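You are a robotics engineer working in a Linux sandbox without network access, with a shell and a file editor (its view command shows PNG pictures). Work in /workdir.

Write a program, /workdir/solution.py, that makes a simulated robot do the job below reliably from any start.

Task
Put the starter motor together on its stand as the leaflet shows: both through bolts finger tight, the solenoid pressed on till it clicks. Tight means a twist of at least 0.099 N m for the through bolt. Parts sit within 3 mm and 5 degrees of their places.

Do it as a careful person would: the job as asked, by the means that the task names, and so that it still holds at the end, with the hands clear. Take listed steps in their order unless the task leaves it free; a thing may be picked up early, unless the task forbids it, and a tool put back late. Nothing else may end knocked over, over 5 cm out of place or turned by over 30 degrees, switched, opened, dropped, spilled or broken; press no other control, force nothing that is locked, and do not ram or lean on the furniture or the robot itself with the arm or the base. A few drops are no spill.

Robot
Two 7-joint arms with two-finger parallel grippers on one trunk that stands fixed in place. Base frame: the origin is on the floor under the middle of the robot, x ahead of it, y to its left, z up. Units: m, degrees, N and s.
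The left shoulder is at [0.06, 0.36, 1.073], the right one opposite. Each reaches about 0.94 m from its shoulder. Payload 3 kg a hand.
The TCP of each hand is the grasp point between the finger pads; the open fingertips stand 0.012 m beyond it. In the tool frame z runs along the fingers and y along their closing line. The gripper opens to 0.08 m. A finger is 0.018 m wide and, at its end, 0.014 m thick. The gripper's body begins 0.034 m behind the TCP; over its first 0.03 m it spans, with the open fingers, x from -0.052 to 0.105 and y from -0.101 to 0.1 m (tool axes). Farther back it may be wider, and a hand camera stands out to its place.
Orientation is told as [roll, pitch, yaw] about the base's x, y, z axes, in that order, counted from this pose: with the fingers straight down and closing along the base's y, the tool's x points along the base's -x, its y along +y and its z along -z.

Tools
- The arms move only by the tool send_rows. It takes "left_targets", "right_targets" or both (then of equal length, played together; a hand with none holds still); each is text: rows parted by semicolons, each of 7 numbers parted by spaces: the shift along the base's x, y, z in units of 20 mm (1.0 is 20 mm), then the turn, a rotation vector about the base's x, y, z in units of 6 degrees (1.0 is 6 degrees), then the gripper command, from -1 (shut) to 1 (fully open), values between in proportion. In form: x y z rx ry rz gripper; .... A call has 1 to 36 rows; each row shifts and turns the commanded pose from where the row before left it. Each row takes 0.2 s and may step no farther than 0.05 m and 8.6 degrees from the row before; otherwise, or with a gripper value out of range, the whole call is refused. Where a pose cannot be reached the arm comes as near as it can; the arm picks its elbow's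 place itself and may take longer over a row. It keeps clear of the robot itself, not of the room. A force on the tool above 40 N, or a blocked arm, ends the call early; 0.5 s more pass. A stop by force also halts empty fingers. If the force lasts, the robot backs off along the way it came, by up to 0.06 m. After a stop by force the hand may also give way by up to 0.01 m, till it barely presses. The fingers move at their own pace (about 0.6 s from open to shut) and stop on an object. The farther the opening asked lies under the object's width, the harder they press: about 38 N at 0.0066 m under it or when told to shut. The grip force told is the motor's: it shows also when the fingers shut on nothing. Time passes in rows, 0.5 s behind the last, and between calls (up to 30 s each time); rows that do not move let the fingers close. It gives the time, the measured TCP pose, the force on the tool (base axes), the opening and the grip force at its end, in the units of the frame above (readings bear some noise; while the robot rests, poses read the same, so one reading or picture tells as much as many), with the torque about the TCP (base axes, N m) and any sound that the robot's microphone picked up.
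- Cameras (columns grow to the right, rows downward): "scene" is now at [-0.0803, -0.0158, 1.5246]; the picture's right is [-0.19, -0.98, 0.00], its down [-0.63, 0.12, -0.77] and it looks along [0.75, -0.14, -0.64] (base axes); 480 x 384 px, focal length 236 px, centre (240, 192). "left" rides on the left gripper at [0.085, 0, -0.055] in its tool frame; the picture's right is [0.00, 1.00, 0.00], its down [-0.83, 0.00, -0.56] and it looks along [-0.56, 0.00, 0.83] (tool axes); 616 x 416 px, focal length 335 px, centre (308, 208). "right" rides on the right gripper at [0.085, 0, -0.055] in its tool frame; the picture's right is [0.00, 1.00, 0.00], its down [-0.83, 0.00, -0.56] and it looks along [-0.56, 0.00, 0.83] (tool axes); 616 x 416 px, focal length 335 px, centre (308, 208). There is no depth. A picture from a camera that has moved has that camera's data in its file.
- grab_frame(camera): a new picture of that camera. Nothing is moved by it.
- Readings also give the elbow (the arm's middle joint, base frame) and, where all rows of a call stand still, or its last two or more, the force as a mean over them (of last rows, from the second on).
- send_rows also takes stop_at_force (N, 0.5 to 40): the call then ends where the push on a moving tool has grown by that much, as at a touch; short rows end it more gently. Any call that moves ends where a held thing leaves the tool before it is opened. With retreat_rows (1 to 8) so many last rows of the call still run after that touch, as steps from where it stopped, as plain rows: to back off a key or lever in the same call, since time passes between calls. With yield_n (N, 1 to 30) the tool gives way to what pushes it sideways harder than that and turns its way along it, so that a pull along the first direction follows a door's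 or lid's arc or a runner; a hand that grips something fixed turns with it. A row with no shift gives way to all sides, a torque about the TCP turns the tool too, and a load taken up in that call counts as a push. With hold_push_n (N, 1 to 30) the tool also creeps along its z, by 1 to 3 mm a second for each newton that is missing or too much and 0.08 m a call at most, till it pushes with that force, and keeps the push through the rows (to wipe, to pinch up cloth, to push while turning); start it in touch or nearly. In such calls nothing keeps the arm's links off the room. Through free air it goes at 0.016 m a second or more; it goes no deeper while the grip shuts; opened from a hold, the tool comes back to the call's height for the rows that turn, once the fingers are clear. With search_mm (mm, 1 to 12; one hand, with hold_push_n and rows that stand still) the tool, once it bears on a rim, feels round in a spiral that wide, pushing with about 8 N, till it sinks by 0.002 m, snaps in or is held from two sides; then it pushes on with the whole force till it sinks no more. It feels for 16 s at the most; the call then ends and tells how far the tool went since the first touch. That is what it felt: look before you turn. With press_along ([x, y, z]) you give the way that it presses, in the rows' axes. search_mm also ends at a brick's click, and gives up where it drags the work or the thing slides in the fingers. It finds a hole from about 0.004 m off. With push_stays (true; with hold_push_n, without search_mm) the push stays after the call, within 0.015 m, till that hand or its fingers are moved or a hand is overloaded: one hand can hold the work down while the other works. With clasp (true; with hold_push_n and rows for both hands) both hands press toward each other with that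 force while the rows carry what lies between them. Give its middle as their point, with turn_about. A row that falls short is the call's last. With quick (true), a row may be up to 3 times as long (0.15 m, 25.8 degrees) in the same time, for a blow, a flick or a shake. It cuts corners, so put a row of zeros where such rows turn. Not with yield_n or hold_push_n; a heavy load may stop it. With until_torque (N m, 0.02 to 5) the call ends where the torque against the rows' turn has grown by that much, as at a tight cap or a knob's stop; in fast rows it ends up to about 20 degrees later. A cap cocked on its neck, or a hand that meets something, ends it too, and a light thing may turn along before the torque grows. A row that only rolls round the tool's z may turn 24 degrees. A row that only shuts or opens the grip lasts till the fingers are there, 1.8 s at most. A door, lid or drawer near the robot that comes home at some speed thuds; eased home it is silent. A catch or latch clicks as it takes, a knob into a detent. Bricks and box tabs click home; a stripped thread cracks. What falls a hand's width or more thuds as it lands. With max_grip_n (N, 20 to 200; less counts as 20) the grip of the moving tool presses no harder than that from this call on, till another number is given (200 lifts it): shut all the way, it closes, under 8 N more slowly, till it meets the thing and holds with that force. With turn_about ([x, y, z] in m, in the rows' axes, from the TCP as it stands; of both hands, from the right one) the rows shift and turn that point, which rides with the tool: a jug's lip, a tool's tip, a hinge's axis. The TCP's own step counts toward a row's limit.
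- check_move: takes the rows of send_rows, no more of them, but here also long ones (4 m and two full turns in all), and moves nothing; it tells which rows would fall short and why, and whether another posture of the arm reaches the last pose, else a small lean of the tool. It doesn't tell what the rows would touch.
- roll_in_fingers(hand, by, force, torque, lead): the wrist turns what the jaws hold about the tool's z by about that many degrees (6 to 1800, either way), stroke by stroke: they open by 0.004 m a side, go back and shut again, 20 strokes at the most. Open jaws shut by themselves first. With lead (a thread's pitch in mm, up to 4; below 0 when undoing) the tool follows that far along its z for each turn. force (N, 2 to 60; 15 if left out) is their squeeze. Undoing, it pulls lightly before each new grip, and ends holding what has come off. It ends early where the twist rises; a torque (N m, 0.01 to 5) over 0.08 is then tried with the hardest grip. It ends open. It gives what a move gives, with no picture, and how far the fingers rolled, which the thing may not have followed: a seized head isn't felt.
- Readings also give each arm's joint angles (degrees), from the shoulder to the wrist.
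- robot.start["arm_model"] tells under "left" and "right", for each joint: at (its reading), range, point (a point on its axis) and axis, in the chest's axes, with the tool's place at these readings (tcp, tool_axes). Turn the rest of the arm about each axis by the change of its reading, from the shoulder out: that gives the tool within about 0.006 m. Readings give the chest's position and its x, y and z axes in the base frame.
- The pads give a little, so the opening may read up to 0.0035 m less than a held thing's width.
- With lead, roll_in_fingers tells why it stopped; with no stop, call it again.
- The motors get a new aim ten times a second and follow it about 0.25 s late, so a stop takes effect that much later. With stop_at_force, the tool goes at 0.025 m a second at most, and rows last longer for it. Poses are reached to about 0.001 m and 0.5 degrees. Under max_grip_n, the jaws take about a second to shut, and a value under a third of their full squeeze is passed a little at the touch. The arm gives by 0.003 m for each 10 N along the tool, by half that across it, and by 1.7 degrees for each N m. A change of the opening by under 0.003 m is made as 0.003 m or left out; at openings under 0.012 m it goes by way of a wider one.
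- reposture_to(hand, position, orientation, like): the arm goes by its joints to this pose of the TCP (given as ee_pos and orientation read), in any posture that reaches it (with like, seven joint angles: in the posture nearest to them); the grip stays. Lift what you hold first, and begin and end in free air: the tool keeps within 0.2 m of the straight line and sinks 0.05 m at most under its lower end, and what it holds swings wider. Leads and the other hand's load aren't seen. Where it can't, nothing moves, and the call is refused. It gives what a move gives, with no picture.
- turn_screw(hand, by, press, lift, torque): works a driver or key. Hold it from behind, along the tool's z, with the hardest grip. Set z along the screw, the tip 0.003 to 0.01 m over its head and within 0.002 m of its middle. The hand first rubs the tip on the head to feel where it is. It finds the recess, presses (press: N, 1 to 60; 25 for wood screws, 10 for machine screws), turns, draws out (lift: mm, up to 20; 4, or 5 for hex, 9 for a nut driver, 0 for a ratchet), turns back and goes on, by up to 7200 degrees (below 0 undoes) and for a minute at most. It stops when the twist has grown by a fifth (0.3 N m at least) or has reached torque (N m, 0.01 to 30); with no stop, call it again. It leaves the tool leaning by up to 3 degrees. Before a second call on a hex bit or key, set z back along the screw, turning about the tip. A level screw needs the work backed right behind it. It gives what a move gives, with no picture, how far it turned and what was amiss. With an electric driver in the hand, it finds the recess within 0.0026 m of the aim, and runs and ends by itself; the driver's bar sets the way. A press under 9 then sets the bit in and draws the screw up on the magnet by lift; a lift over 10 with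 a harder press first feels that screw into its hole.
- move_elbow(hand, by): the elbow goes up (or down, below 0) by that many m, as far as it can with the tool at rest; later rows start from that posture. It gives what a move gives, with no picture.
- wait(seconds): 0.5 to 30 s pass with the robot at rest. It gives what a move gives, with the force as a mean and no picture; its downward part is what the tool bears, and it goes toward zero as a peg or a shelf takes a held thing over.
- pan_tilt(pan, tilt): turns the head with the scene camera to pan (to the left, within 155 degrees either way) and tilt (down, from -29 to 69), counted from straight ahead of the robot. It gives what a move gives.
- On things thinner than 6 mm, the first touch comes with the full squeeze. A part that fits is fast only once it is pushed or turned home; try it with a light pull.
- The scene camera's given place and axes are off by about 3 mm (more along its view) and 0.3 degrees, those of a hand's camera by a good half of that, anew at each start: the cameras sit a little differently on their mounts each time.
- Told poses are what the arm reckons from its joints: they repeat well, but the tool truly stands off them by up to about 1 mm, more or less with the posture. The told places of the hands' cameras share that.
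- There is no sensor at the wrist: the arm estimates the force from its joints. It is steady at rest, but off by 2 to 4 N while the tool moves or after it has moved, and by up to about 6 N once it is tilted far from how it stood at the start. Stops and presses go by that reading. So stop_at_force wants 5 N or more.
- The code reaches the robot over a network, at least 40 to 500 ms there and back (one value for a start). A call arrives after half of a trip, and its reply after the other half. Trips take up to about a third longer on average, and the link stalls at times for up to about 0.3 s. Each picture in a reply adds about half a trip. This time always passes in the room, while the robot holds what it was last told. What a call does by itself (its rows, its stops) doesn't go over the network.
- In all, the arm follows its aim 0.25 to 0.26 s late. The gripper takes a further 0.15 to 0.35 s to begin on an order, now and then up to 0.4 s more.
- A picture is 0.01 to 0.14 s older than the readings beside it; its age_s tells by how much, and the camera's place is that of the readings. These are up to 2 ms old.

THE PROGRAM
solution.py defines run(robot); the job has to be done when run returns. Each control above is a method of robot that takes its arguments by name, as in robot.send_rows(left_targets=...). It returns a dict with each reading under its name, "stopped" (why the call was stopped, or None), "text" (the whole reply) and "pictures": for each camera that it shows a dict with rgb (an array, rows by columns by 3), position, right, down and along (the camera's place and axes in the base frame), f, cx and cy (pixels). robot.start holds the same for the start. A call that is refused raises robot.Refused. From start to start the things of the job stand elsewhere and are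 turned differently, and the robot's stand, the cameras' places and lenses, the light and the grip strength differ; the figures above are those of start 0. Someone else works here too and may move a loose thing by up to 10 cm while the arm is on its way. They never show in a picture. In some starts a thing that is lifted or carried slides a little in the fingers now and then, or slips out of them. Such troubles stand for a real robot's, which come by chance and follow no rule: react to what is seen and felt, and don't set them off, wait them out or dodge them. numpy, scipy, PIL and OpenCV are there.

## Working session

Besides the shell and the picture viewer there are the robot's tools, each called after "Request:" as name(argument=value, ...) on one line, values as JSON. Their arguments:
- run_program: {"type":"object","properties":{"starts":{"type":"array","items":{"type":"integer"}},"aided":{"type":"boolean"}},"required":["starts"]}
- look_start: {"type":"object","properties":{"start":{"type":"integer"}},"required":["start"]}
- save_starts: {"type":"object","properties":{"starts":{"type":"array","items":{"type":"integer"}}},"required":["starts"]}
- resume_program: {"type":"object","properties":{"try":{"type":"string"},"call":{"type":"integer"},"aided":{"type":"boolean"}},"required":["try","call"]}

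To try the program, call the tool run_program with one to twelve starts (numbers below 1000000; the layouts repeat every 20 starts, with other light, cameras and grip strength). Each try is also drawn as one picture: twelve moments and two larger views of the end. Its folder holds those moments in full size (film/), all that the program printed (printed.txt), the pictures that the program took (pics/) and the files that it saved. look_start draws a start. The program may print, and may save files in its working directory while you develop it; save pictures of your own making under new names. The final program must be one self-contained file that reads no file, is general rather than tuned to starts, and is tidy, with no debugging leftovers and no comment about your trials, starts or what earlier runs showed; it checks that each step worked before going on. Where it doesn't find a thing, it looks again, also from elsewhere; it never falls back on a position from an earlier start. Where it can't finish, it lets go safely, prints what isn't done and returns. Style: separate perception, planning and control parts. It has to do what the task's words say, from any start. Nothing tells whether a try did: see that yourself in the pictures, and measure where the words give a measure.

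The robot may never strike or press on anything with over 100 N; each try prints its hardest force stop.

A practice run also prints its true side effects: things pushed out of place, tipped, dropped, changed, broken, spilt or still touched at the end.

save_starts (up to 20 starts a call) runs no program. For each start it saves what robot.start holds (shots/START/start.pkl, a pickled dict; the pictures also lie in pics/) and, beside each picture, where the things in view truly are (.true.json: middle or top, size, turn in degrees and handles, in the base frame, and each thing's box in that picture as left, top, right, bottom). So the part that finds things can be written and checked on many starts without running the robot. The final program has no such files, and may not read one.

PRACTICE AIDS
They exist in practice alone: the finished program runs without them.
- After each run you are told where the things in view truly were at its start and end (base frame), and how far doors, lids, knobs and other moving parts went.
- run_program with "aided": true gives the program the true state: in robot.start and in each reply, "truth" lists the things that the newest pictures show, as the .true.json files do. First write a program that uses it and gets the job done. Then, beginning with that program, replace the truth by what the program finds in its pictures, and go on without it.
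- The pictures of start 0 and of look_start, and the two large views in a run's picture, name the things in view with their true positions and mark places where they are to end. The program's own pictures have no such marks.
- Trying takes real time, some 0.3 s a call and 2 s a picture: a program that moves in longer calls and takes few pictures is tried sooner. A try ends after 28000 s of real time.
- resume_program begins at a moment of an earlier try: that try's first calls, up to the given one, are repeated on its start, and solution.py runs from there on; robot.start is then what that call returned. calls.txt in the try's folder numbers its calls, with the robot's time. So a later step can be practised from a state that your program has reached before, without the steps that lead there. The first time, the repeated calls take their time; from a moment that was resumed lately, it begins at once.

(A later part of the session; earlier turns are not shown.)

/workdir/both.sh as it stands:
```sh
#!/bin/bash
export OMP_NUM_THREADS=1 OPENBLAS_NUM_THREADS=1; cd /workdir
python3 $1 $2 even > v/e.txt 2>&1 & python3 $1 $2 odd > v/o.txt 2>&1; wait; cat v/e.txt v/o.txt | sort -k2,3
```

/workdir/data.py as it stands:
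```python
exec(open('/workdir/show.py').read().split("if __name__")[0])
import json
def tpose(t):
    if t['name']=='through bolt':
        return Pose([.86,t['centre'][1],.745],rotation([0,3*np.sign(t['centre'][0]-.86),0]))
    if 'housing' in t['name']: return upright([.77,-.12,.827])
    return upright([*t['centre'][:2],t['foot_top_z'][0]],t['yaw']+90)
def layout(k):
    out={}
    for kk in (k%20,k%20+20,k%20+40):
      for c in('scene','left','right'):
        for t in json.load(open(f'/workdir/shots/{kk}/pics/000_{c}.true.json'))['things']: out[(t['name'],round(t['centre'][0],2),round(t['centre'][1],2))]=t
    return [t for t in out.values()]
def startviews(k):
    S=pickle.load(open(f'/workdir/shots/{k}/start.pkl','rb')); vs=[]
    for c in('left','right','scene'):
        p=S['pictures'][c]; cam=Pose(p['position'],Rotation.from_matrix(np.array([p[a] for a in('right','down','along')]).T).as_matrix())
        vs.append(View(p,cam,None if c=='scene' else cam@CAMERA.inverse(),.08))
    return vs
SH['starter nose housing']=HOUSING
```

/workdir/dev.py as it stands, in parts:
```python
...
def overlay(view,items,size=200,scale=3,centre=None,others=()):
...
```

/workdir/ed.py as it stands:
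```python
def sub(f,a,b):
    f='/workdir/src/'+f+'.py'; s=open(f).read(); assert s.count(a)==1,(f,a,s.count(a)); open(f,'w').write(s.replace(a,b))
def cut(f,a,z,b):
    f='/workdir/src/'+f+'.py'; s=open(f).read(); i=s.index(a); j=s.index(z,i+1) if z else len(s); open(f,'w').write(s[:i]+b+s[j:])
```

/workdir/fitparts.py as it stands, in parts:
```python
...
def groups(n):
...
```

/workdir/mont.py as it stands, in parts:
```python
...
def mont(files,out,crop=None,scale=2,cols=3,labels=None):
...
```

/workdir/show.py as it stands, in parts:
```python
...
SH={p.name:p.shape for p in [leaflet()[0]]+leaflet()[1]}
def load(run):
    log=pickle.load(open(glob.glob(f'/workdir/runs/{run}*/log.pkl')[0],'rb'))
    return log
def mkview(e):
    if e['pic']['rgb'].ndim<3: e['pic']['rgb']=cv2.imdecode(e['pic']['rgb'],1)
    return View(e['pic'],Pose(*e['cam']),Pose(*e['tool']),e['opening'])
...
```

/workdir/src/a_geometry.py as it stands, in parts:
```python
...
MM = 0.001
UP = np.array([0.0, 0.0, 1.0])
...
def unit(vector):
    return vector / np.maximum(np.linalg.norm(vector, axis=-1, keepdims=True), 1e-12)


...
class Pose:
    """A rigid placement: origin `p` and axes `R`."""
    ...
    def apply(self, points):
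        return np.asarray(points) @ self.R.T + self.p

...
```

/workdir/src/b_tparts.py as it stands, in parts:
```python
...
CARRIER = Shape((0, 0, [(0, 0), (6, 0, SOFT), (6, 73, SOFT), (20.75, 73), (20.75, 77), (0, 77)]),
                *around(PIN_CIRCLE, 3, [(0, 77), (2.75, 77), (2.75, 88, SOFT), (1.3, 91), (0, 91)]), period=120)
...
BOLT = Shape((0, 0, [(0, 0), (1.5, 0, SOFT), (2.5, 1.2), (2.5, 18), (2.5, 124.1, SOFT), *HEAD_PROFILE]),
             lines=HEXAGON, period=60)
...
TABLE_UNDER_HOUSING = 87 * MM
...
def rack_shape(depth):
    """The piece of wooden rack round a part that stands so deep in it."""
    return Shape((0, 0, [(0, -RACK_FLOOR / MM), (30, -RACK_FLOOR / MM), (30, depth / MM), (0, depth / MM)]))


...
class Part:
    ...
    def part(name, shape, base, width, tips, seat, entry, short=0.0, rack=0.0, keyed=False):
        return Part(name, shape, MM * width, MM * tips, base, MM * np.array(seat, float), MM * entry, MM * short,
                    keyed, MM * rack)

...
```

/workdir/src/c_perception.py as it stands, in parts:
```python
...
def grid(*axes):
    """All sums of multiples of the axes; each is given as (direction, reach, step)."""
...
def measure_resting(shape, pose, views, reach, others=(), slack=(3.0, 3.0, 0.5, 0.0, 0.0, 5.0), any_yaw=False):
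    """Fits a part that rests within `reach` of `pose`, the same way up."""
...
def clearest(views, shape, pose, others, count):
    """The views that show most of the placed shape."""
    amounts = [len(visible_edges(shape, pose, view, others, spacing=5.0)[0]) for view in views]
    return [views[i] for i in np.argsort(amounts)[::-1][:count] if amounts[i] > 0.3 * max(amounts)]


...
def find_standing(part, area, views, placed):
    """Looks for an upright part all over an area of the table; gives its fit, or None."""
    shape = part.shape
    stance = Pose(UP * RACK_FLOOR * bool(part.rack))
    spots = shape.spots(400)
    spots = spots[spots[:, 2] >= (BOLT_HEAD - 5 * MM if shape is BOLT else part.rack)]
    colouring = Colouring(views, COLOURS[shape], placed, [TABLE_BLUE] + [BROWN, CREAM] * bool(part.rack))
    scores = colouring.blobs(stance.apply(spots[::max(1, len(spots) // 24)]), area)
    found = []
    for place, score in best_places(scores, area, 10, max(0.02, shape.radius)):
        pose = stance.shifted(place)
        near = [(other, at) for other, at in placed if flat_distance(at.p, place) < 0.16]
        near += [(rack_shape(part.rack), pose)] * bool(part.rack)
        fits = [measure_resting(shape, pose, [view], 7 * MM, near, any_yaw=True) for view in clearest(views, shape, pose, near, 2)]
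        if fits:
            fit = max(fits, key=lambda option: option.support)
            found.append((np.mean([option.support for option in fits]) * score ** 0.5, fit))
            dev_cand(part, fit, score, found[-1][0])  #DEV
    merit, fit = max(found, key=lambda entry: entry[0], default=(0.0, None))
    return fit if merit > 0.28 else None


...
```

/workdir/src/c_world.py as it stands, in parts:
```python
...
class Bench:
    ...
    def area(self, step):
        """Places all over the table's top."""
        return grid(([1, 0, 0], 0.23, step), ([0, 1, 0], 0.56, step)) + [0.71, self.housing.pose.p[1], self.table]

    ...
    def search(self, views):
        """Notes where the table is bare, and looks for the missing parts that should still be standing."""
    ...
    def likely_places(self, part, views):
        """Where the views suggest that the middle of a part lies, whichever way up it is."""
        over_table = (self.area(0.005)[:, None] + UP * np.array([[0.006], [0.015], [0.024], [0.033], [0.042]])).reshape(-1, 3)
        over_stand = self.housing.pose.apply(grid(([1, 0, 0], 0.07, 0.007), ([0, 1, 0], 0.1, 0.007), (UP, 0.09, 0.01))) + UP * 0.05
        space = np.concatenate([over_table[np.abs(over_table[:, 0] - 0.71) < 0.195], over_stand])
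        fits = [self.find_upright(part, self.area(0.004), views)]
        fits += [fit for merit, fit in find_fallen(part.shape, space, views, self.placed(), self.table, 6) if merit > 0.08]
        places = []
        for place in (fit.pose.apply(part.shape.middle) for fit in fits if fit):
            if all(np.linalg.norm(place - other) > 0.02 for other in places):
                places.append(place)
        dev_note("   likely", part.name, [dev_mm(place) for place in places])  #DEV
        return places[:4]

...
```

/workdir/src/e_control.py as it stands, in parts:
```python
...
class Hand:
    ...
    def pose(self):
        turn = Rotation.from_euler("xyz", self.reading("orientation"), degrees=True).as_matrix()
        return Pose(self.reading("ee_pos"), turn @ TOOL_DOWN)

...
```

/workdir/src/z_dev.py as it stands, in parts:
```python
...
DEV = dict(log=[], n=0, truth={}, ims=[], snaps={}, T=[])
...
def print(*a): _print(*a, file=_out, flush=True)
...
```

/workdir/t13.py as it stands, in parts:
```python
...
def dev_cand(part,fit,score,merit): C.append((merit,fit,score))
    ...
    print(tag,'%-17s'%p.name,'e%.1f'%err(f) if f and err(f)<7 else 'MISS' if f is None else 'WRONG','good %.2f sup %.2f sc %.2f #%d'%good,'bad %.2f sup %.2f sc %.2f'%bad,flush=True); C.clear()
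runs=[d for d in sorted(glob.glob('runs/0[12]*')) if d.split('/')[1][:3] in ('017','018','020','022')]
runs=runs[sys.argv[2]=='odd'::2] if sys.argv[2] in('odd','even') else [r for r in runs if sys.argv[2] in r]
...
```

```bash
cd /workdir; cat > t14.py <<'EOF'
exec(open('data.py').read())
ims=[];lab=[]
for d in ['017_start3','018_start10','018_start14','018_start3','020_start21','022_start10']:
    log=pickle.load(open('runs/'+d+'/log.pkl','rb')); T=log[3]['truth']; P=[tpose(t) for t in T if t['name']=='planet carrier'][0]
    for i in (3,4,5):
        v=mkview(log[i]); near=[(rack_shape(.03),P)]
        f=measure_resting(CARRIER,P,[v],3*MM,near,any_yaw=True)
        ims.append(overlay(v,[(CARRIER,f.pose)],110,2.4,others=near)); lab.append('%s %d %.2f/%d'%(d[2:],i,f.support,f.points))
        print(lab[-1],((f.pose.p-P.p)*1e3).round(1),round(f.pose.yaw))
mont(ims,'v/a.png',None,1,6,lab)
EOF
python3 t14.py
```

```text
7_start3 3 0.88/18 [-0.6 -0.2 -0. ] -59
7_start3 4 0.83/130 [-0.1 -0.1 -0.1] 1
7_start3 5 0.82/18 [-0.4 -0.4  0. ] -11
8_start10 3 0.78/17 [ 0.2  2.4 -0.1] 30
8_start10 4 0.86/130 [ 0.3  1.7 -0.2] 0
8_start10 5 0.70/12 [-1.2 -2.1 -0. ] 1
8_start14 3 0.78/16 [-0.3 -0.3  0. ] 59
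8_start14 4 0.77/131 [-0.3 -0.2 -0.2] -1
8_start14 5 0.82/18 [-0.1 -0.9  0. ] -20
8_start3 3 0.84/10 [ 3.3 -0.9 -0. ] -9
8_start3 4 0.84/130 [-0.2 -0.2 -0.1] 0
8_start3 5 0.89/20 [-0.2 -0.5 -0. ] -26
0_start21 3 0.94/11 [ 3.5 -1.2 -0. ] -9
0_start21 4 0.84/131 [-0.8 -0.6 -0.1] 0
0_start21 5 0.79/16 [ 0.1 -1.5  0.1] -31
2_start10 3 0.81/15 [0.2 2.  0. ] -19
2_start10 4 0.84/130 [ 0.2  1.9 -0.2] 0
2_start10 5 0.73/13 [-1.3 -1.6 -0.1] -55
```

View /workdir/v/a.png

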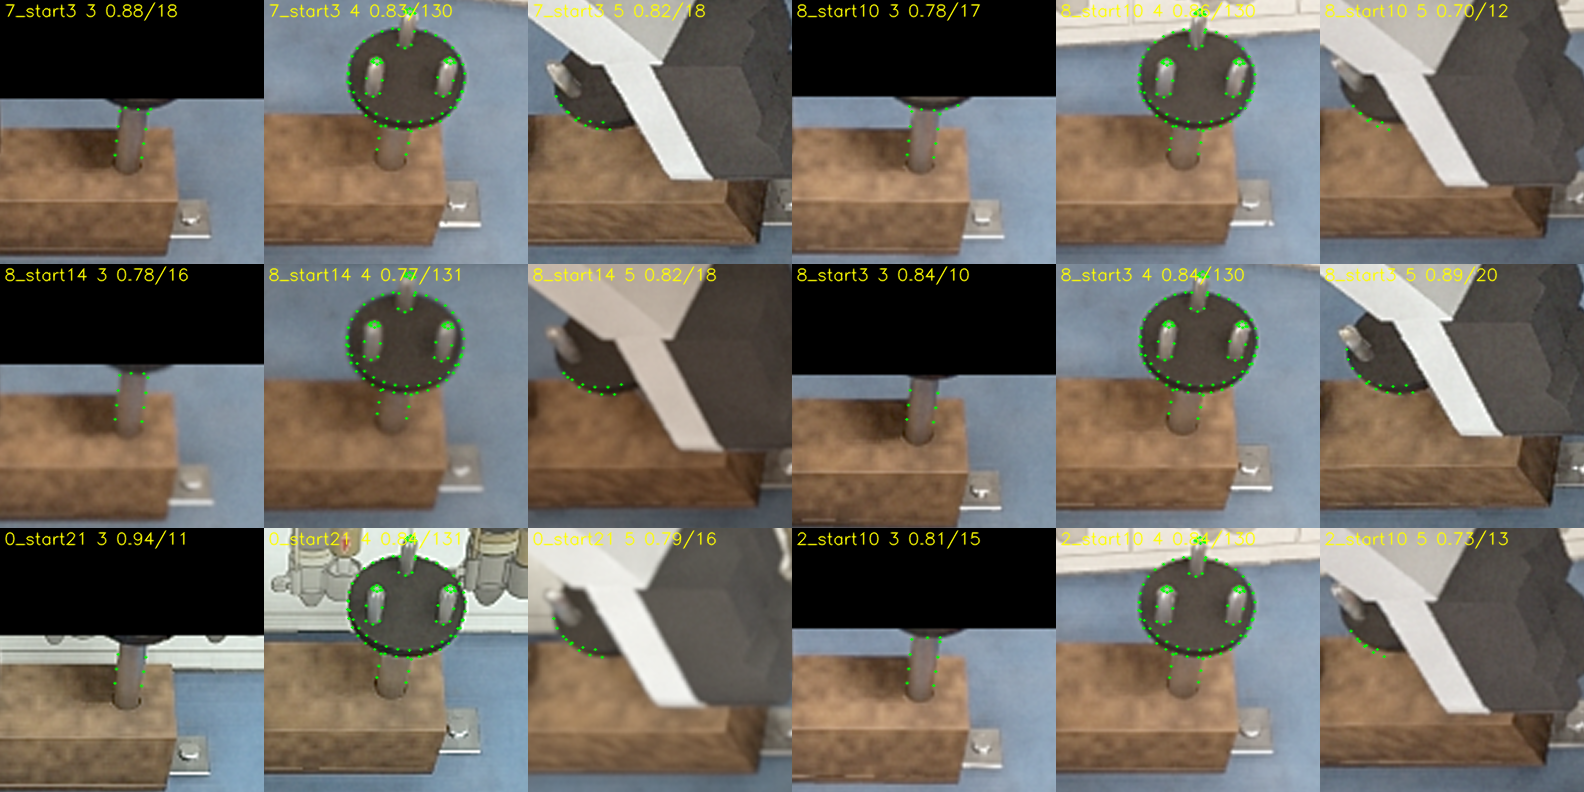

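```bash
cd /workdir; python3 - <<'EOF'
from ed import *
sub('src/c_perception.py','''        fits = [measure_resting(shape, pose, [view], 7 * MM, near, any_yaw=True) for view in clearest(views, shape, pose, near, 2)]
        if fits:
            fit = max(fits, key=lambda option: option.support)
            found.append((np.mean([option.support for option in fits]) * score ** 0.5, fit))
            dev_cand(part, fit, score, found[-1][0])  #DEV
    merit, fit = max(found, key=lambda entry: entry[0], default=(0.0, None))
    return fit if merit > 0.28 else None
''','''        fits = [measure_resting(shape, pose, [view], (16 if part.rack and shape is not BOLT else 7) * MM, near, any_yaw=True)
                for view in clearest(views, shape, pose, near, 2)]
        if fits:
            support = sum(fit.support * fit.points for fit in fits) / (sum(fit.points for fit in fits) + 12)
            fit = max(fits, key=lambda option: option.support * option.points / (option.points + 12))
            found.append((support * score ** 0.5, fit))
            dev_cand(part, fit, score, found[-1][0])  #DEV
    merit, fit = max(found, key=lambda entry: entry[0], default=(0.0, None))
    return fit if merit > 0.28 and fit.support > 0.5 else None
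''')
sub('src/c_world.py','''        return grid(([1, 0, 0], 0.23, step), ([0, 1, 0], 0.56, step)) + [0.71, self.housing.pose.p[1], self.table]''',
'''        return grid(([1, 0, 0], 0.2, step), ([0, 1, 0], 0.56, step)) + self.housing.pose.p - [0.08, 0.0, TABLE_UNDER_HOUSING]''')
sub('src/c_world.py','''        space = np.concatenate([over_table[np.abs(over_table[:, 0] - 0.71) < 0.195], over_stand])''','''        space = np.concatenate([over_table, over_stand])''')
EOF
sed -i "s/if d.split('\/')\[1\]\[:3\] in ('017','018','020','022')\]/if d.split('\/')[1][:3] in ('017','018','020','022') and glob.glob(d+'\/log.pkl')]/" t13.py
cat > s13.py <<'EOF'
import re,collections
D=collections.defaultdict(list)
for l in open('/workdir/v/s1.txt'):
    if re.search('MISS|WRONG|rror',l): print(l.strip())
    m=re.match(r'\S+ (.{17}) (\S+) good (\S+) sup (\S+) sc (\S+) #(\S+) bad (\S+) sup (\S+) sc (\S+)',l)
    if m: D[m[1]].append([float(x) for x in m.groups()[2:]])
import numpy as np
for k,v in D.items():
    v=np.array(v); g=v[v[:,0]>0]; print(k,len(v),'good merit min %.2f sup min %.2f sc min %.2f rank max %d'%(g[:,0].min(),g[:,1].min(),g[:,2].min(),g[:,3].max()),'| bad merit max %.2f sup max %.2f sc max %.2f'%tuple(v[:,4:].max(0)),'least gap %.2f'%(v[:,0]-v[:,4]).min())
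EOF
time ./both.sh t13.py x > v/s1.txt; python3 s13.py
```

```text
017_start3 planet carrier    WRONG good 0.32 sup 0.44 sc 0.51 #1 bad 0.35 sup 0.51 sc 0.52
018_start10 planet carrier    WRONG good 0.26 sup 0.37 sc 0.47 #4 bad 0.29 sup 0.42 sc 0.46
018_start14 planet carrier    MISS good 0.26 sup 0.36 sc 0.50 #1 bad 0.27 sup 0.40 sc 0.46
018_start3 planet carrier    WRONG good 0.32 sup 0.45 sc 0.51 #1 bad 0.39 sup 0.68 sc 0.48
018_start5 planet carrier    WRONG good 0.00 sup 0.00 sc 0.00 #-1 bad 0.29 sup 0.44 sc 0.51
018_start9 planet carrier    WRONG good 0.00 sup 0.00 sc 0.00 #-1 bad 0.30 sup 0.46 sc 0.58
020_start21 planet carrier    WRONG good 0.00 sup 0.00 sc 0.00 #-1 bad 0.28 sup 0.50 sc 0.51
020_start27 planet carrier    WRONG good 0.00 sup 0.00 sc 0.00 #-1 bad 0.29 sup 0.50 sc 0.48
020_start38 planet carrier    WRONG good 0.00 sup 0.00 sc 0.00 #-1 bad 0.29 sup 0.43 sc 0.48
022_start10 planet carrier    MISS good 0.22 sup 0.31 sc 0.47 #6 bad 0.27 sup 0.45 sc 0.47
022_start14 planet carrier    MISS good 0.17 sup 0.24 sc 0.50 #2 bad 0.25 sup 0.37 sc 0.45
020_start38 solenoid plunger  WRONG good 0.00 sup 0.00 sc 0.00 #-1 bad 0.32 sup 0.45 sc 0.50
armature          23 good merit min 0.39 sup min 0.61 sc min 0.46 rank max 8 | bad merit max 0.30 sup max 0.52 sc max 0.49 least gap 0.15
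brush holder      23 good merit min 0.51 sup min 0.76 sc min 0.47 rank max 7 | bad merit max 0.26 sup max 0.40 sc max 0.54 least gap 0.31
end cover         23 good merit min 0.48 sup min 0.67 sc min 0.52 rank max 0 | bad merit max 0.25 sup max 0.50 sc max 0.42 least gap 0.26
field yoke        23 good merit min 0.38 sup min 0.57 sc min 0.46 rank max 0 | bad merit max 0.20 sup max 0.40 sc max 0.36 least gap 0.22
gear cover        23 good merit min 0.42 sup min 0.57 sc min 0.30 rank max 0 | bad merit max 0.13 sup max 0.27 sc max 0.41 least gap 0.30
pinion drive      23 good merit min 0.41 sup min 0.58 sc min 0.52 rank max 0 | bad merit max 0.25 sup max 0.46 sc max 0.47 least gap 0.19
planet carrier    23 good merit min 0.17 sup min 0.24 sc min 0.47 rank max 7 | bad merit max 0.39 sup max 0.71 sc max 0.58 least gap -0.30
planet gear       69 good merit min 0.33 sup min 0.54 sc min 0.31 rank max 3 | bad merit max 0.27 sup max 0.51 sc max 0.39 least gap 0.09
ring gear         23 good merit min 0.37 sup min 0.55 sc min 0.45 rank max 1 | bad merit max 0.25 sup max 0.60 sc max 0.47 least gap 0.20
solenoid          23 good merit min 0.47 sup min 0.70 sc min 0.46 rank max 0 | bad merit max 0.20 sup max 0.37 sc max 0.42 least gap 0.30
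solenoid plunger  23 good merit min 0.34 sup min 0.54 sc min 0.47 rank max 8 | bad merit max 0.41 sup max 0.86 sc max 0.61 least gap -0.32
through bolt      46 good merit min 0.44 sup min 0.67 sc min 0.45 rank max 2 | bad merit max 0.50 sup max 0.95 sc max 0.45 least gap 0.01Traceback (most recent call last):
  File "<stdin>", line 2, in <module>
  File "/workdir/ed.py", line 2, in sub
    f='/workdir/src/'+f+'.py'; s=open(f).read(); assert s.count(a)==1,(f,a,s.count(a)); open(f,'w').write(s.replace(a,b))
                                 ~~~~^^^
FileNotFoundError: [Errno 2] No such file or directory: '/workdir/src/src/c_perception.py.py'

real	6m33.469s
user	12m6.586s
sys	0m1.759s
```

```bash
cd /workdir; cat ed.py; python3 - <<'EOF' && time ./both.sh t13.py x > v/s1.txt; python3 s13.py
from ed import *
sub('c_perception','''        fits = [measure_resting(shape, pose, [view], 7 * MM, near, any_yaw=True) for view in clearest(views, shape, pose, near, 2)]
        if fits:
            fit = max(fits, key=lambda option: option.support)
            found.append((np.mean([option.support for option in fits]) * score ** 0.5, fit))
            dev_cand(part, fit, score, found[-1][0])  #DEV
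    merit, fit = max(found, key=lambda entry: entry[0], default=(0.0, None))
    return fit if merit > 0.28 else None
''','''        fits = [measure_resting(shape, pose, [view], (16 if part.rack and shape is not BOLT else 7) * MM, near, any_yaw=True)
                for view in clearest(views, shape, pose, near, 2)]
        if fits:
            support = sum(fit.support * fit.points for fit in fits) / (sum(fit.points for fit in fits) + 12)
            fit = max(fits, key=lambda option: option.support * option.points / (option.points + 12))
            found.append((support * score ** 0.5, fit))
            dev_cand(part, fit, score, found[-1][0])  #DEV
    merit, fit = max(found, key=lambda entry: entry[0], default=(0.0, None))
    return fit if merit > 0.28 and fit.support > 0.5 else None
''')
sub('c_world','''        return grid(([1, 0, 0], 0.23, step), ([0, 1, 0], 0.56, step)) + [0.71, self.housing.pose.p[1], self.table]''',
'''        return grid(([1, 0, 0], 0.2, step), ([0, 1, 0], 0.56, step)) + self.housing.pose.p - [0.08, 0.0, TABLE_UNDER_HOUSING]''')
sub('c_world','''        space = np.concatenate([over_table[np.abs(over_table[:, 0] - 0.71) < 0.195], over_stand])''','''        space = np.concatenate([over_table, over_stand])''')
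EOF
```

```text
def sub(f,a,b):
    f='/workdir/src/'+f+'.py'; s=open(f).read(); assert s.count(a)==1,(f,a,s.count(a)); open(f,'w').write(s.replace(a,b))
def cut(f,a,z,b):
    f='/workdir/src/'+f+'.py'; s=open(f).read(); i=s.index(a); j=s.index(z,i+1) if z else len(s); open(f,'w').write(s[:i]+b+s[j:])
018_start9 planet carrier    MISS good 0.00 sup 0.00 sc 0.00 #-1 bad 0.30 sup 0.48 sc 0.48
armature          23 good merit min 0.40 sup min 0.62 sc min 0.41 rank max 8 | bad merit max 0.27 sup max 0.50 sc max 0.49 least gap 0.13
brush holder      23 good merit min 0.49 sup min 0.74 sc min 0.47 rank max 7 | bad merit max 0.26 sup max 0.40 sc max 0.54 least gap 0.31
end cover         23 good merit min 0.37 sup min 0.67 sc min 0.52 rank max 0 | bad merit max 0.21 sup max 0.37 sc max 0.36 least gap 0.23
field yoke        23 good merit min 0.38 sup min 0.58 sc min 0.46 rank max 0 | bad merit max 0.19 sup max 0.48 sc max 0.37 least gap 0.23
gear cover        23 good merit min 0.42 sup min 0.57 sc min 0.31 rank max 0 | bad merit max 0.12 sup max 0.28 sc max 0.39 least gap 0.30
pinion drive      23 good merit min 0.39 sup min 0.57 sc min 0.51 rank max 0 | bad merit max 0.20 sup max 0.34 sc max 0.44 least gap 0.23
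planet carrier    23 good merit min 0.48 sup min 0.74 sc min 0.46 rank max 8 | bad merit max 0.30 sup max 0.55 sc max 0.48 least gap -0.30
planet gear       69 good merit min 0.28 sup min 0.53 sc min 0.30 rank max 2 | bad merit max 0.21 sup max 0.51 sc max 0.40 least gap 0.11
ring gear         23 good merit min 0.35 sup min 0.52 sc min 0.45 rank max 0 | bad merit max 0.15 sup max 0.30 sc max 0.37 least gap 0.25
solenoid          23 good merit min 0.46 sup min 0.70 sc min 0.46 rank max 0 | bad merit max 0.20 sup max 0.37 sc max 0.42 least gap 0.29
solenoid plunger  23 good merit min 0.30 sup min 0.54 sc min 0.46 rank max 4 | bad merit max 0.27 sup max 0.75 sc max 0.57 least gap 0.05
through bolt      46 good merit min 0.46 sup min 0.76 sc min 0.45 rank max 1 | bad merit max 0.45 sup max 0.96 sc max 0.44 least gap 0.04
real	6m27.271s
user	11m59.946s
sys	0m1.712s
```

```bash
cd /workdir; grep -vE "^glide|slid\?|check" runs/022_start8/out.txt | cut -c1-200 | sed -n 38,125p
```

```text
down True [0.4 0.3 2. ] [-2.2 -0.3  0.6] 0.0592
  TRUTH ring gear [0.771, -0.119, 0.841] [0.828, 0.853] yaw -92.0 tilt 1
  fit 20 held ring gear moved [ 0.1 -0.  -0. ] [ 0.1 -0.2  0. ] sup 0.72/376 at [ 770.4 -119.2  871.8] yaw -29.8
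  fit 20 base nose housing moved [ 0.   0.3 -0.6] [ 0. -0.  0.] sup 0.77/1105 at [ 770.2 -119.1  827. ] yaw -0.1
  fit 21 held ring gear moved [-0.  0.  0.] [ 0.  0. -0.] sup 0.75/375 at [ 770.1 -119.5  835.1] yaw -29.9
down True [0.  0.1 0.2] [-0.3 -0.7  1.2] 0.0592
  TRUTH ring gear [0.771, -0.119, 0.838] [0.826, 0.851] yaw -92.0 tilt 0
  fit 22 seated colour 0.67 ring gear moved [0.1 0.5 0.6] [ 0.1  0.1 -0. ] sup 0.80/335 at [ 770.2 -118.6  826.7] yaw -29.8
  TRUTH ring gear [0.771, -0.119, 0.838] [0.826, 0.851] yaw -92.0 tilt 0
SNAP at call 68 real 211
===== planet carrier 143.6
plan planet carrier tilt 0 left pick [860.9  60.9 830.7] [ 0.35 -0.27 -0.9 ] swing -17 w 41.5 place [ 770.2 -118.6  867.2] [ 0.35 -0.27 -0.9 ] swing -4 cost 76   real 215
  fit 25 yaw planet carrier moved [-0.7 -0.7  0.5] [ 0.  -0.  -0.3] sup 0.87/487 at [860.1  60.2 745. ] yaw 0.2
  fit 26 hover planet carrier moved [-0.4 -0.4 -0.1] [-0.1 -0.   0. ] sup 0.83/300 at [859.8  59.7 744.9] yaw 0.2
grip [ 0.4  0.7 -0.5] 41.5 0.0406 42.9 [ 0.5 -0.7 -1.4]
   TEXT ['stopped in row 5 (left hand): the held thing left the tool; the commanded pose is now the measured one']
planet carrier: it slipped out of the fingers; trying again.
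SETBACK at call 84 [('left', array([855.4,  52.6, 843.8]), 0.0045), ('right', array([ 500.4, -450.4, 1050.2]), 0.08)]
  TRUTH planet carrier [0.862, 0.062, 0.791] [0.744, 0.839] yaw -101.0 tilt 5
===== planet carrier 176.8
  found planet carrier None
   likely planet carrier [array([864.3,  62.9, 790.4]), array([885.3,  58.5, 779.3]), array([902. ,  57.5, 802.3]), array([872.5, 158.2, 772.2]), array([ 840.8, -294.9,  772.3]), array([ 763.3, -136.4
  fit 33 racked planet carrier moved [0. 0. 0.] [0. 0. 0.] sup 0.72/224 at [864.2  63.5 745.1] yaw -11.0
plan planet carrier tilt 0 left pick [864.2  63.5 831.4] [ 0.35 -0.27 -0.9 ] swing -17 w 41.5 place [ 770.2 -118.6  867.2] [ 0.39 -0.2  -0.9 ] swing 7 cost 76   real 312
  fit 38 yaw planet carrier moved [-0.9 -0.9 -0.2] [-0.   0.  -0.4] sup 0.47/485 at [863.3  62.5 744.9] yaw -11.4
  fit 39 hover planet carrier moved [-1.8 -1.7 -0. ] [-2.2  2.5  0. ] sup 0.81/300 at [859.5  59.1 745. ] yaw -11.4
grip [-0.3 -0.1  0.4] 41.5 0.0406 42.4 [0.  0.3 0. ]
  fit 40 held planet carrier moved [ 0.1 -0.5  0.1] [-0.1 -0.2  0. ] sup 0.73/410 at [ 770.5 -119.4  871.7] yaw -0.7
  fit 40 base ring gear moved [ 0.2 -0.5 -0.3] [-0.  -0.1  0. ] sup 0.77/270 at [ 770.5 -119.1  826.4] yaw -29.8
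  fit 41 held planet carrier moved [-0.   0.1  0. ] [-0.  0.  0.] sup 0.71/409 at [ 770.3 -118.7  855.5] yaw -0.2
down False [-0.4  0.2  0.3] [-0.1 -0.2 -1. ] 0.0406
  TRUTH planet carrier [0.77, -0.119, 0.827] [0.781, 0.872] yaw -90.0 tilt 0
  fit 42 seated colour 0.70 planet carrier moved [-0.2  0.4  0.8] [-0.1 -0.5  2.6] sup 0.62/100 at [ 770.7 -118.8  759. ] yaw 2.5
  TRUTH planet carrier [0.77, -0.118, 0.804] [0.759, 0.85] yaw -88.0 tilt 0
SNAP at call 132 real 355
===== planet gear 278.9
plan planet gear tilt 0 right pick [608.5 -74.7 759.6] [ 0.  0. -1.] swing -12 w 17.0 place [ 764.1 -131.4  865. ] [ 0.  0. -1.] swing 42 cost 66   real 365
  fit 44 hover planet gear moved [ 0.6 -0.6  0. ] [ 0. -0. -0.] sup 0.62/102 at [609.1 -75.3 739.6] yaw -0.0
grip [ 0.3  0.2 -0.5] 17.0 0.0154 43.0 [-1.2  0.6  0.5]
  fit 45 held planet gear moved [-0.   0.1  0.2] [ 0.2 -0.1 -0. ] sup 0.53/90 at [ 764.  -131.3  890. ] yaw 44.6
  fit 45 base planet carrier moved [-0.7  0.9  0.1] [-0.  0.  0.] sup 0.76/96 at [ 770.  -117.9  759.1] yaw 2.5
  fit 46 held planet gear moved [-0.  -0.1  0.2] [ 0.3 -0.2  0. ] sup 0.51/90 at [ 763.5 -130.1  856.2] yaw 44.6
down False [ 0.   0.1 -0.2] [-1.   0.   1.5] 0.0154
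  TRUTH planet gear [0.763, -0.131, 0.851] [0.845, 0.858] yaw -72.0 tilt 0
  fit 47 seated colour 0.70 planet gear moved [-0.6 -1.2  1.5] [0.1 0.  0. ] sup 0.54/70 at [ 762.8 -131.7  837.6] yaw 44.6
  TRUTH planet gear [0.763, -0.131, 0.842] [0.836, 0.849] yaw -72.0 tilt 0
===== planet gear 313.4
plan planet gear tilt 0 right pick [ 617.  -143.8  760.5] [ 0.08  0.06 -0.99] swing 16 w 17.0 place [ 784.2 -117.2  866. ] [ 0.1   0.03 -0.99] swing -4 cost 78   real 396
  fit 49 hover planet gear moved [ 0.1 -0.3 -0. ] [ 0.  0. -0.] sup 0.56/106 at [ 617.  -144.   739.6] yaw 0.0
grip [ 0.2  0.  -1. ] 17.0 0.0 33.6 [-0.6 -0.1 -0.3]
planet gear: the jaws did not close on it; trying again.
SETBACK at call 164 [('left', array([ 499.7,  449.7, 1050.5]), 0.0797), ('right', array([ 616.5, -144. ,  808.9]), 0.031)]
  TRUTH planet gear [0.576, -0.129, 0.746] [0.74, 0.753] yaw -79.0 tilt 0
  TRUTH planet gear [0.562, -0.162, 0.746] [0.74, 0.753] yaw -78.0 tilt 0
===== planet gear 334.5
  found planet gear None
   likely planet gear [array([ 561.8, -160.8,  746.5]), array([526.5, 170.7, 779.3]), array([524.6, 179. , 750.9])]
  fit 56 close 0.54 tilt 2 planet gear moved [0. 0. 0.] [0. 0. 0.] sup 0.58/209 at [ 562.1 -161.4  739.7] yaw 133.4
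plan planet gear tilt 0 right pick [ 562.1 -161.4  759.7] [ 0.  0. -1.] swing 46 w 17.0 place [ 784.2 -117.2  865.1] [ 0.  0. -1.] swing -4 cost 77   real 458
  fit 60 hover planet gear moved [-0.2  0.2  0. ] [-0.  0.  0.] sup 0.59/103 at [ 561.9 -161.2  739.7] yaw 133.4
grip [ 0.5 -0.6 -0.6] 17.0 0.0154 42.9 [-1.1 -0.5  1.2]
  fit 61 held planet gear moved [ 0.1 -0.6 -0. ] [-0.1  0.  -0. ] sup 0.51/88 at [ 784.9 -118.3  890.5] yaw 81.0
  fit 61 base planet carrier moved [-0.  -0.5  0.2] [-0.   0.  -0.2] sup 0.64/98 at [ 769.9 -118.4  759.3] yaw 2.3
  fit 62 held planet gear moved [-0.1 -0.1  0. ] [ 0.  -0.1 -0. ] sup 0.52/88 at [ 784.1 -118.4  856.1] yaw 81.0
down False [ 0.7 -1.  -0.2] [-1.3  2.3 -0.1] 0.0154
  TRUTH planet gear [0.763, -0.131, 0.842] [0.836, 0.849] yaw -72.0 tilt 0
  TRUTH planet gear [0.785, -0.119, 0.852] [0.845, 0.858] yaw -130.0 tilt 0
  fit 63 seated colour 0.68 planet gear moved [ 0.6  0.4 -2.2] [-0. -0. -0.] sup 0.43/61 at [ 784.8 -117.4  834.1] yaw 81.0
  TRUTH planet gear [0.764, -0.131, 0.842] [0.836, 0.849] yaw -72.0 tilt 0
  TRUTH planet gear [0.784, -0.119, 0.842] [0.836, 0.849] yaw -130.0 tilt 0
===== planet gear 408.2
plan planet gear tilt 0 left pick [ 575.9 -128.1  762.1] [ 0.26 -0.26 -0.93] swing -2 w 17.0 place [ 762.4 -106.3  867.8] [ 0.26 -0.26 -0.93] swing -11 cost 85   real 494
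  fit 65 hover planet gear moved [-0.3 -1.2  0.1] [-0. -0. -0.] sup 0.68/120 at [ 575.6 -129.3  739.7] yaw 0.0
grip [0.5 0.9 0.4] 17.0 0.015 42.8 [ 0.4 -0.9 -0.4]
  fit 66 held planet gear moved [ 3.3 -2.8 -1.1] [ 0.  -0.1  0. ] sup 0.73/107 at [ 764.6 -109.8  888.8] yaw 0.0
  fit 66 base planet carrier moved [-0.6  0.2 -0.1] [-0.  -0.  -0.1] sup 0.46/33 at [ 769.3 -118.2  759.2] yaw 2.2
  fit 67 held planet gear moved [-0.  -0.1  0. ] [-0.2 -0.1  0. ] sup 0.62/108 at [ 761.6 -105.9  856.2] yaw 0.0
down False [ 1.  -0.2  3.7] [-2.4 -1.6  3.7] 0.015
  TRUTH planet gear [0.76, -0.102, 0.857] [0.85, 0.864] yaw -79.0 tilt 1
  TRUTH planet gear [0.764, -0.131, 0.842] [0.836, 0.849] yaw -72.0 tilt 0
  TRUTH planet gear [0.784, -0.119, 0.842] [0.836, 0.849] yaw -130.0 tilt 0
  fit 69 held planet gear moved [ 0.1  0.1 -0. ] [0. 0. 0.] sup 0.65/106 at [ 762.  -105.8  891. ] yaw 0.0
  fit 69 base planet carrier moved [ 0.3 -0.4 -0. ] [ 0.   0.  -0.1] sup 0.63/33 at [ 769.6 -118.5  759.2] yaw 2.1
  fit 70 held planet gear moved [0.1 0.1 0.1] [-0.3 -0.3  0. ] sup 0.63/106 at [ 762.1 -105.9  856.7] yaw 0.0
down False [ 0.8 -0.3  3.7] [ 1.6 -1.4  4.3] 0.015
  TRUTH planet gear [0.76, -0.103, 0.857] [0.85, 0.864] yaw -79.0 tilt 2
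  TRUTH planet gear [0.763, -0.131, 0.843] [0.836, 0.849] yaw -72.0 tilt 0
  TRUTH planet gear [0.784, -0.119, 0.843] [0.836, 0.849] yaw -130.0 tilt 0
```

```bash
cd /workdir; for s in 3 8 10 14; do grep -A1 "slid?" runs/022_start$s/out.txt | grep -v "^--" | paste - - | awk '{d=$3-$2; if (d>0.03) print}' | cut -c1-230; done; python3 - <<'EOF'
exec(open('data.py').read())
import os
for d in sorted(glob.glob('runs/0[12]*')):
    if d.split('/')[1][:3] not in ('017','018','020','022') or not os.path.exists(d+'/log.pkl'): continue
    log=pickle.load(open(d+'/log.pkl','rb'))
    for i,e in enumerate(log):
        for f in e['fits']:
            if f['tag']!='held': continue
            sh=SH[f['name']]; P=Pose(*f['pose']); B=Pose(*f['before']); tool=Pose(*e['tool'])
            c=P.apply(sh.middle); ts=[t for t in e['truth'] if t['name']==f['name']]
            if not ts: continue
            t=min(ts,key=lambda t:np.linalg.norm(np.array(t['centre'])-c)); tc=np.array(t['centre'])
            err=(c-tc)*1e3; mv=(tc-B.apply(sh.middle))*1e3
            if np.linalg.norm(err)>2.3 or np.linalg.norm(mv)>2.3 or t['tilt']>2.5:
                cl=tool.R[:,1]; ax=np.stack([unit(np.cross(cl,UP)),cl,UP],-1)
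                print(d[5:],i,f['name'],'true-before',(mv@ax).round(1),'tilt',t['tilt'],'| fit-true',(err@ax).round(1),'fit tilt %.1f sup %.2f'%(P.tilt,f['support']))
EOF
```

```text
   slid? 0.77 0.8 [ 0.1  0.1 -0.1] [ 0.3 -0.2  0. ]	  fit 11 held pinion drive moved [-0.1 -0.3 -0.3] [-0.1  0.2 -0. ] sup 0.77/408 at [ 770.3 -120.5  850. ] yaw 14.9
   slid? 0.53 0.56 [-1.8 -2.4  2. ] [ 2.1 -1.6 -0. ]	  fit 32 held planet gear moved [-0.1 -0.2  0. ] [ 0.3 -0.3  0. ] sup 0.53/89 at [ 763.3 -133.2  855.3] yaw 22.5
   slid? 0.71 0.79 [-1.5 -0.2  0.9] [ 0.1 -0.5 -0.4]	  fit 110 held through bolt moved [-1.3 -0.   1.5] [-0.   0.  -1.2] sup 0.79/178 at [ 810.6 -119.9  968.6] yaw 6.1
   slid? 0.7 0.77 [-4.6 -0.7  2.9] [ 0.2 -1.4 -0.5]	  fit 112 held through bolt moved [-2.4 -0.3  2.6] [ 0.2 -1.3 -0.4] sup 0.77/194 at [ 811.2 -118.9  954.5] yaw 5.6
   slid? 0.68 0.72 [ 2.2  0.3 -1.2] [-0.1  0.7 -0.1]	  fit 118 held through bolt moved [ 0.2  0.  -0.2] [-0.   0.1  0.1] sup 0.68/180 at [ 810.3 -119.3  950.6] yaw 7.7
   slid? 0.64 0.68 [-0.   0.2 -0.2] [-2.3  0.4  0. ]	  fit 122 held solenoid plunger moved [-0.1  0.4  0.4] [-0.3 -0.2 -0. ] sup 0.64/176 at [ 770.5 -178.9  855.7] yaw 67.3
   slid? 0.62 0.75 [-0.1  0.1 -0.2] [-2.8  0.4  0. ]	  fit 123 held solenoid plunger moved [-0.3 -0.8 -0.2] [-3.1  0.2  0. ] sup 0.75/180 at [ 770.2 -179.9  836. ] yaw 67.3
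   slid? 0.61 0.64 [ 0.   0.2 -0.1] [-0.2  0.1  0. ]	  fit 132 held solenoid moved [-0.   0.1  0. ] [ 0.1  0.1 -0. ] sup 0.61/478 at [ 769.5 -177.5  867. ] yaw 0.7
   slid? 0.64 0.73 [ 2.7 -3.3 -1.3] [-0.2 -0.1 -0. ]	  fit 66 held planet gear moved [ 3.3 -2.8 -1.1] [ 0.  -0.1  0. ] sup 0.73/107 at [ 764.6 -109.8  888.8] yaw 0.0
   slid? 0.62 0.66 [-0.4  0.5  0.2] [-0.1 -0.1 -0. ]	  fit 67 held planet gear moved [-0.  -0.1  0. ] [-0.2 -0.1  0. ] sup 0.62/108 at [ 761.6 -105.9  856.2] yaw 0.0
   slid? 0.65 0.71 [-0.4  0.7  0.7] [ 1.8  1.8 -0. ]	  fit 69 held planet gear moved [ 0.1  0.1 -0. ] [0. 0. 0.] sup 0.65/106 at [ 762.  -105.8  891. ] yaw 0.0
   slid? 0.59 0.67 [-1.3  1.1  0.5] [-0.3 -0.2  0. ]	  fit 72 held planet gear moved [-1.6  1.8 -1. ] [-0.1  0.1 -0. ] sup 0.67/111 at [ 761.1 -105.   890.2] yaw 0.0
   slid? 0.72 0.76 [-0.3  0.3  0.1] [-0.1 -0.1 -0. ]	  fit 75 held planet gear moved [-0.  0. -0.] [-0.   0.2  0. ] sup 0.72/110 at [ 761.9 -106.3  856.7] yaw 0.0
   slid? 0.8 0.86 [ 2.7  0.7 -1.5] [-0.2  0.9 -0. ]	  fit 161 held through bolt moved [ 1.   0.2 -0.6] [-0.4  0.9 -1.4] sup 0.86/174 at [ 812.  -118.3  967.3] yaw 13.2
   slid? 0.64 0.69 [0.  0.1 0. ] [-0.1  0.1  0. ]	  fit 169 held solenoid plunger moved [-0.   0.1  0. ] [-0.1 -0.  -0. ] sup 0.64/181 at [ 769.9 -177.4  836.5] yaw 52.4
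   slid? 0.71 0.74 [ 0.   0.  -0.1] [ 0.4 -0.5  0. ]	  fit 42 held pinion drive moved [-0.1  0.   0.1] [ 0.1  0.1 -0. ] sup 0.71/409 at [ 770.3 -121.3  835.6] yaw -32.1
   slid? 0.59 0.63 [0.1 0.1 0.2] [-1.6  2.3  0. ]	  fit 42 held planet gear moved [-0.3  0.   0.1] [-0.1  0.1 -0. ] sup 0.59/106 at [ 761.8 -133.1  857.1] yaw 37.2
   slid? 0.56 0.61 [-0.4  0.6  0.2] [0. 0. 0.]	  fit 47 held planet gear moved [-0.  -0.1  0. ] [ 0.1  0.1 -0. ] sup 0.56/117 at [ 763.8 -107.1  857.2] yaw -74.6
   slid? 0.8 0.85 [ 1.3  0.  -1.1] [-0.   0.4  0.3]	  fit 86 held through bolt moved [-0.6 -0.3  0.9] [ 0.   0.  -0.5] sup 0.80/142 at [ 728.9 -120.   968.2] yaw -0.7
   slid? 0.77 0.83 [ 0.9 -0.  -0.8] [0.  0.4 0.1]	  fit 87 held through bolt moved [-0.1  0.   0.2] [ 0.  -0.1 -0.2] sup 0.77/142 at [ 729.  -119.8  952.5] yaw -0.9
   slid? 0.56 0.6 [ 0.1  0.3 -0.2] [-2.4  0.4 -0. ]	  fit 99 held solenoid plunger moved [ 0.   0.1 -0. ] [-0.3 -0.1  0. ] sup 0.56/174 at [ 771.6 -178.6  836.5] yaw 52.6
017_start2 95 solenoid plunger true-before [-2.6  0.8  0.3] tilt 0 | fit-true [ 1.3 -0.8  0.8] fit tilt 2.9 sup 0.74
017_start2 96 solenoid plunger true-before [-0.8  0.7 -0. ] tilt 3 | fit-true [ 1.1 -0.7  0. ] fit tilt 0.7 sup 0.67
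018_start10 59 planet gear true-before [ 1.9 -1.  -1.4] tilt 0 | fit-true [ 2.2  1.3 -0.3] fit tilt 0.5 sup 0.88
018_start10 60 planet gear true-before [-2.4 -0.6 -0.2] tilt 1 | fit-true [2.3 0.6 0.2] fit tilt 0.0 sup 0.84
018_start10 64 planet gear true-before [ 1.6 -1.4 -1.1] tilt 0 | fit-true [-0.   1.1 -0.5] fit tilt 0.0 sup 0.68
018_start10 72 planet gear true-before [ 1.9  0.8 -0.7] tilt 1 | fit-true [-2.1 -0.8  0.8] fit tilt 0.6 sup 0.72
018_start11 83 solenoid plunger true-before [-0.7 -0.3 -0.6] tilt 3 | fit-true [1.2 0.2 0.5] fit tilt 0.7 sup 0.65
018_start11 84 solenoid plunger true-before [-0.8 -0.2  0.1] tilt 3 | fit-true [1.2 0.1 0. ] fit tilt 0.6 sup 0.63
018_start13 32 planet gear true-before [0.6 1.  0.5] tilt 3 | fit-true [-0.6 -1.2 -0.5] fit tilt 0.0 sup 0.64
018_start14 35 planet gear true-before [ 1.3 -1.  -0.8] tilt 3 | fit-true [-1.4  1.   0.8] fit tilt 0.0 sup 0.53
018_start14 36 planet gear true-before [ 1.6 -0.5 -0.8] tilt 3 | fit-true [-1.7  0.5  0.9] fit tilt 0.0 sup 0.55
018_start14 41 planet gear true-before [ 0.5 -0.2 -1.4] tilt 1 | fit-true [-2.4  0.2  2. ] fit tilt 2.9 sup 0.65
018_start14 42 planet gear true-before [ 3.1 -0.6 -1. ] tilt 3 | fit-true [-3.   0.6  1. ] fit tilt 0.0 sup 0.58
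018_start5 35 planet gear true-before [ 1.7  0.5 -1.1] tilt 3 | fit-true [-1.6 -0.4  1.1] fit tilt 0.0 sup 0.63
018_start5 83 solenoid plunger true-before [-0.5  0.3 -0.3] tilt 3 | fit-true [ 0.6 -0.2  0.3] fit tilt 0.0 sup 0.59
018_start6 41 planet gear true-before [ 1.8  0.1 -0.4] tilt 3 | fit-true [-1.9 -0.1  0.5] fit tilt 0.0 sup 0.61
018_start8 38 planet gear true-before [ 2.3 -0.3 -1.1] tilt 3 | fit-true [-2.2  0.3  1.1] fit tilt 0.4 sup 0.59
022_start3 110 through bolt true-before [1.1 0.2 0.4] tilt 1 | fit-true [-2.4 -0.1  1.1] fit tilt 0.3 sup 0.79
022_start3 112 through bolt true-before [ 1.7 -0.4 -0.4] tilt 1 | fit-true [-4.1  0.4  3. ] fit tilt 1.1 sup 0.77
022_start3 113 through bolt true-before [ 4.2  0.3 -3.3] tilt 2 | fit-true [-2.9 -0.3  1.7] fit tilt 0.7 sup 0.75
022_start3 115 through bolt true-before [ 2.2  0.1 -1.7] tilt 3 | fit-true [-2.  -0.1  0.7] fit tilt 1.4 sup 0.74
022_start8 66 planet gear true-before [-0.3  1.2  0.6] tilt 0 | fit-true [ 4.6 -0.9 -1.7] fit tilt 0.1 sup 0.73
022_start8 67 planet gear true-before [-4.5  0.8  1.3] tilt 0 | fit-true [ 4.6 -0.9 -1.3] fit tilt 0.0 sup 0.62
022_start8 69 planet gear true-before [-4.8  0.7  1.5] tilt 1 | fit-true [ 4.8 -0.6 -1.5] fit tilt 0.0 sup 0.65
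022_start8 70 planet gear true-before [-4.9  0.6  1.9] tilt 1 | fit-true [ 4.9 -0.5 -1.8] fit tilt 0.0 sup 0.63
022_start8 72 planet gear true-before [-5.3  0.1  0.3] tilt 1 | fit-true [ 2.9  0.  -1.3] fit tilt 0.0 sup 0.67
022_start8 73 planet gear true-before [-2.8  0.4  0.4] tilt 1 | fit-true [ 2.8 -0.4 -0.5] fit tilt 0.0 sup 0.72
022_start8 74 planet gear true-before [-2.9  0.2  0.4] tilt 1 | fit-true [ 3.  -0.2 -0.4] fit tilt 0.0 sup 0.73
022_start8 75 planet gear true-before [-3.   0.3  0.8] tilt 0 | fit-true [ 3.  -0.3 -0.8] fit tilt 0.0 sup 0.72
```

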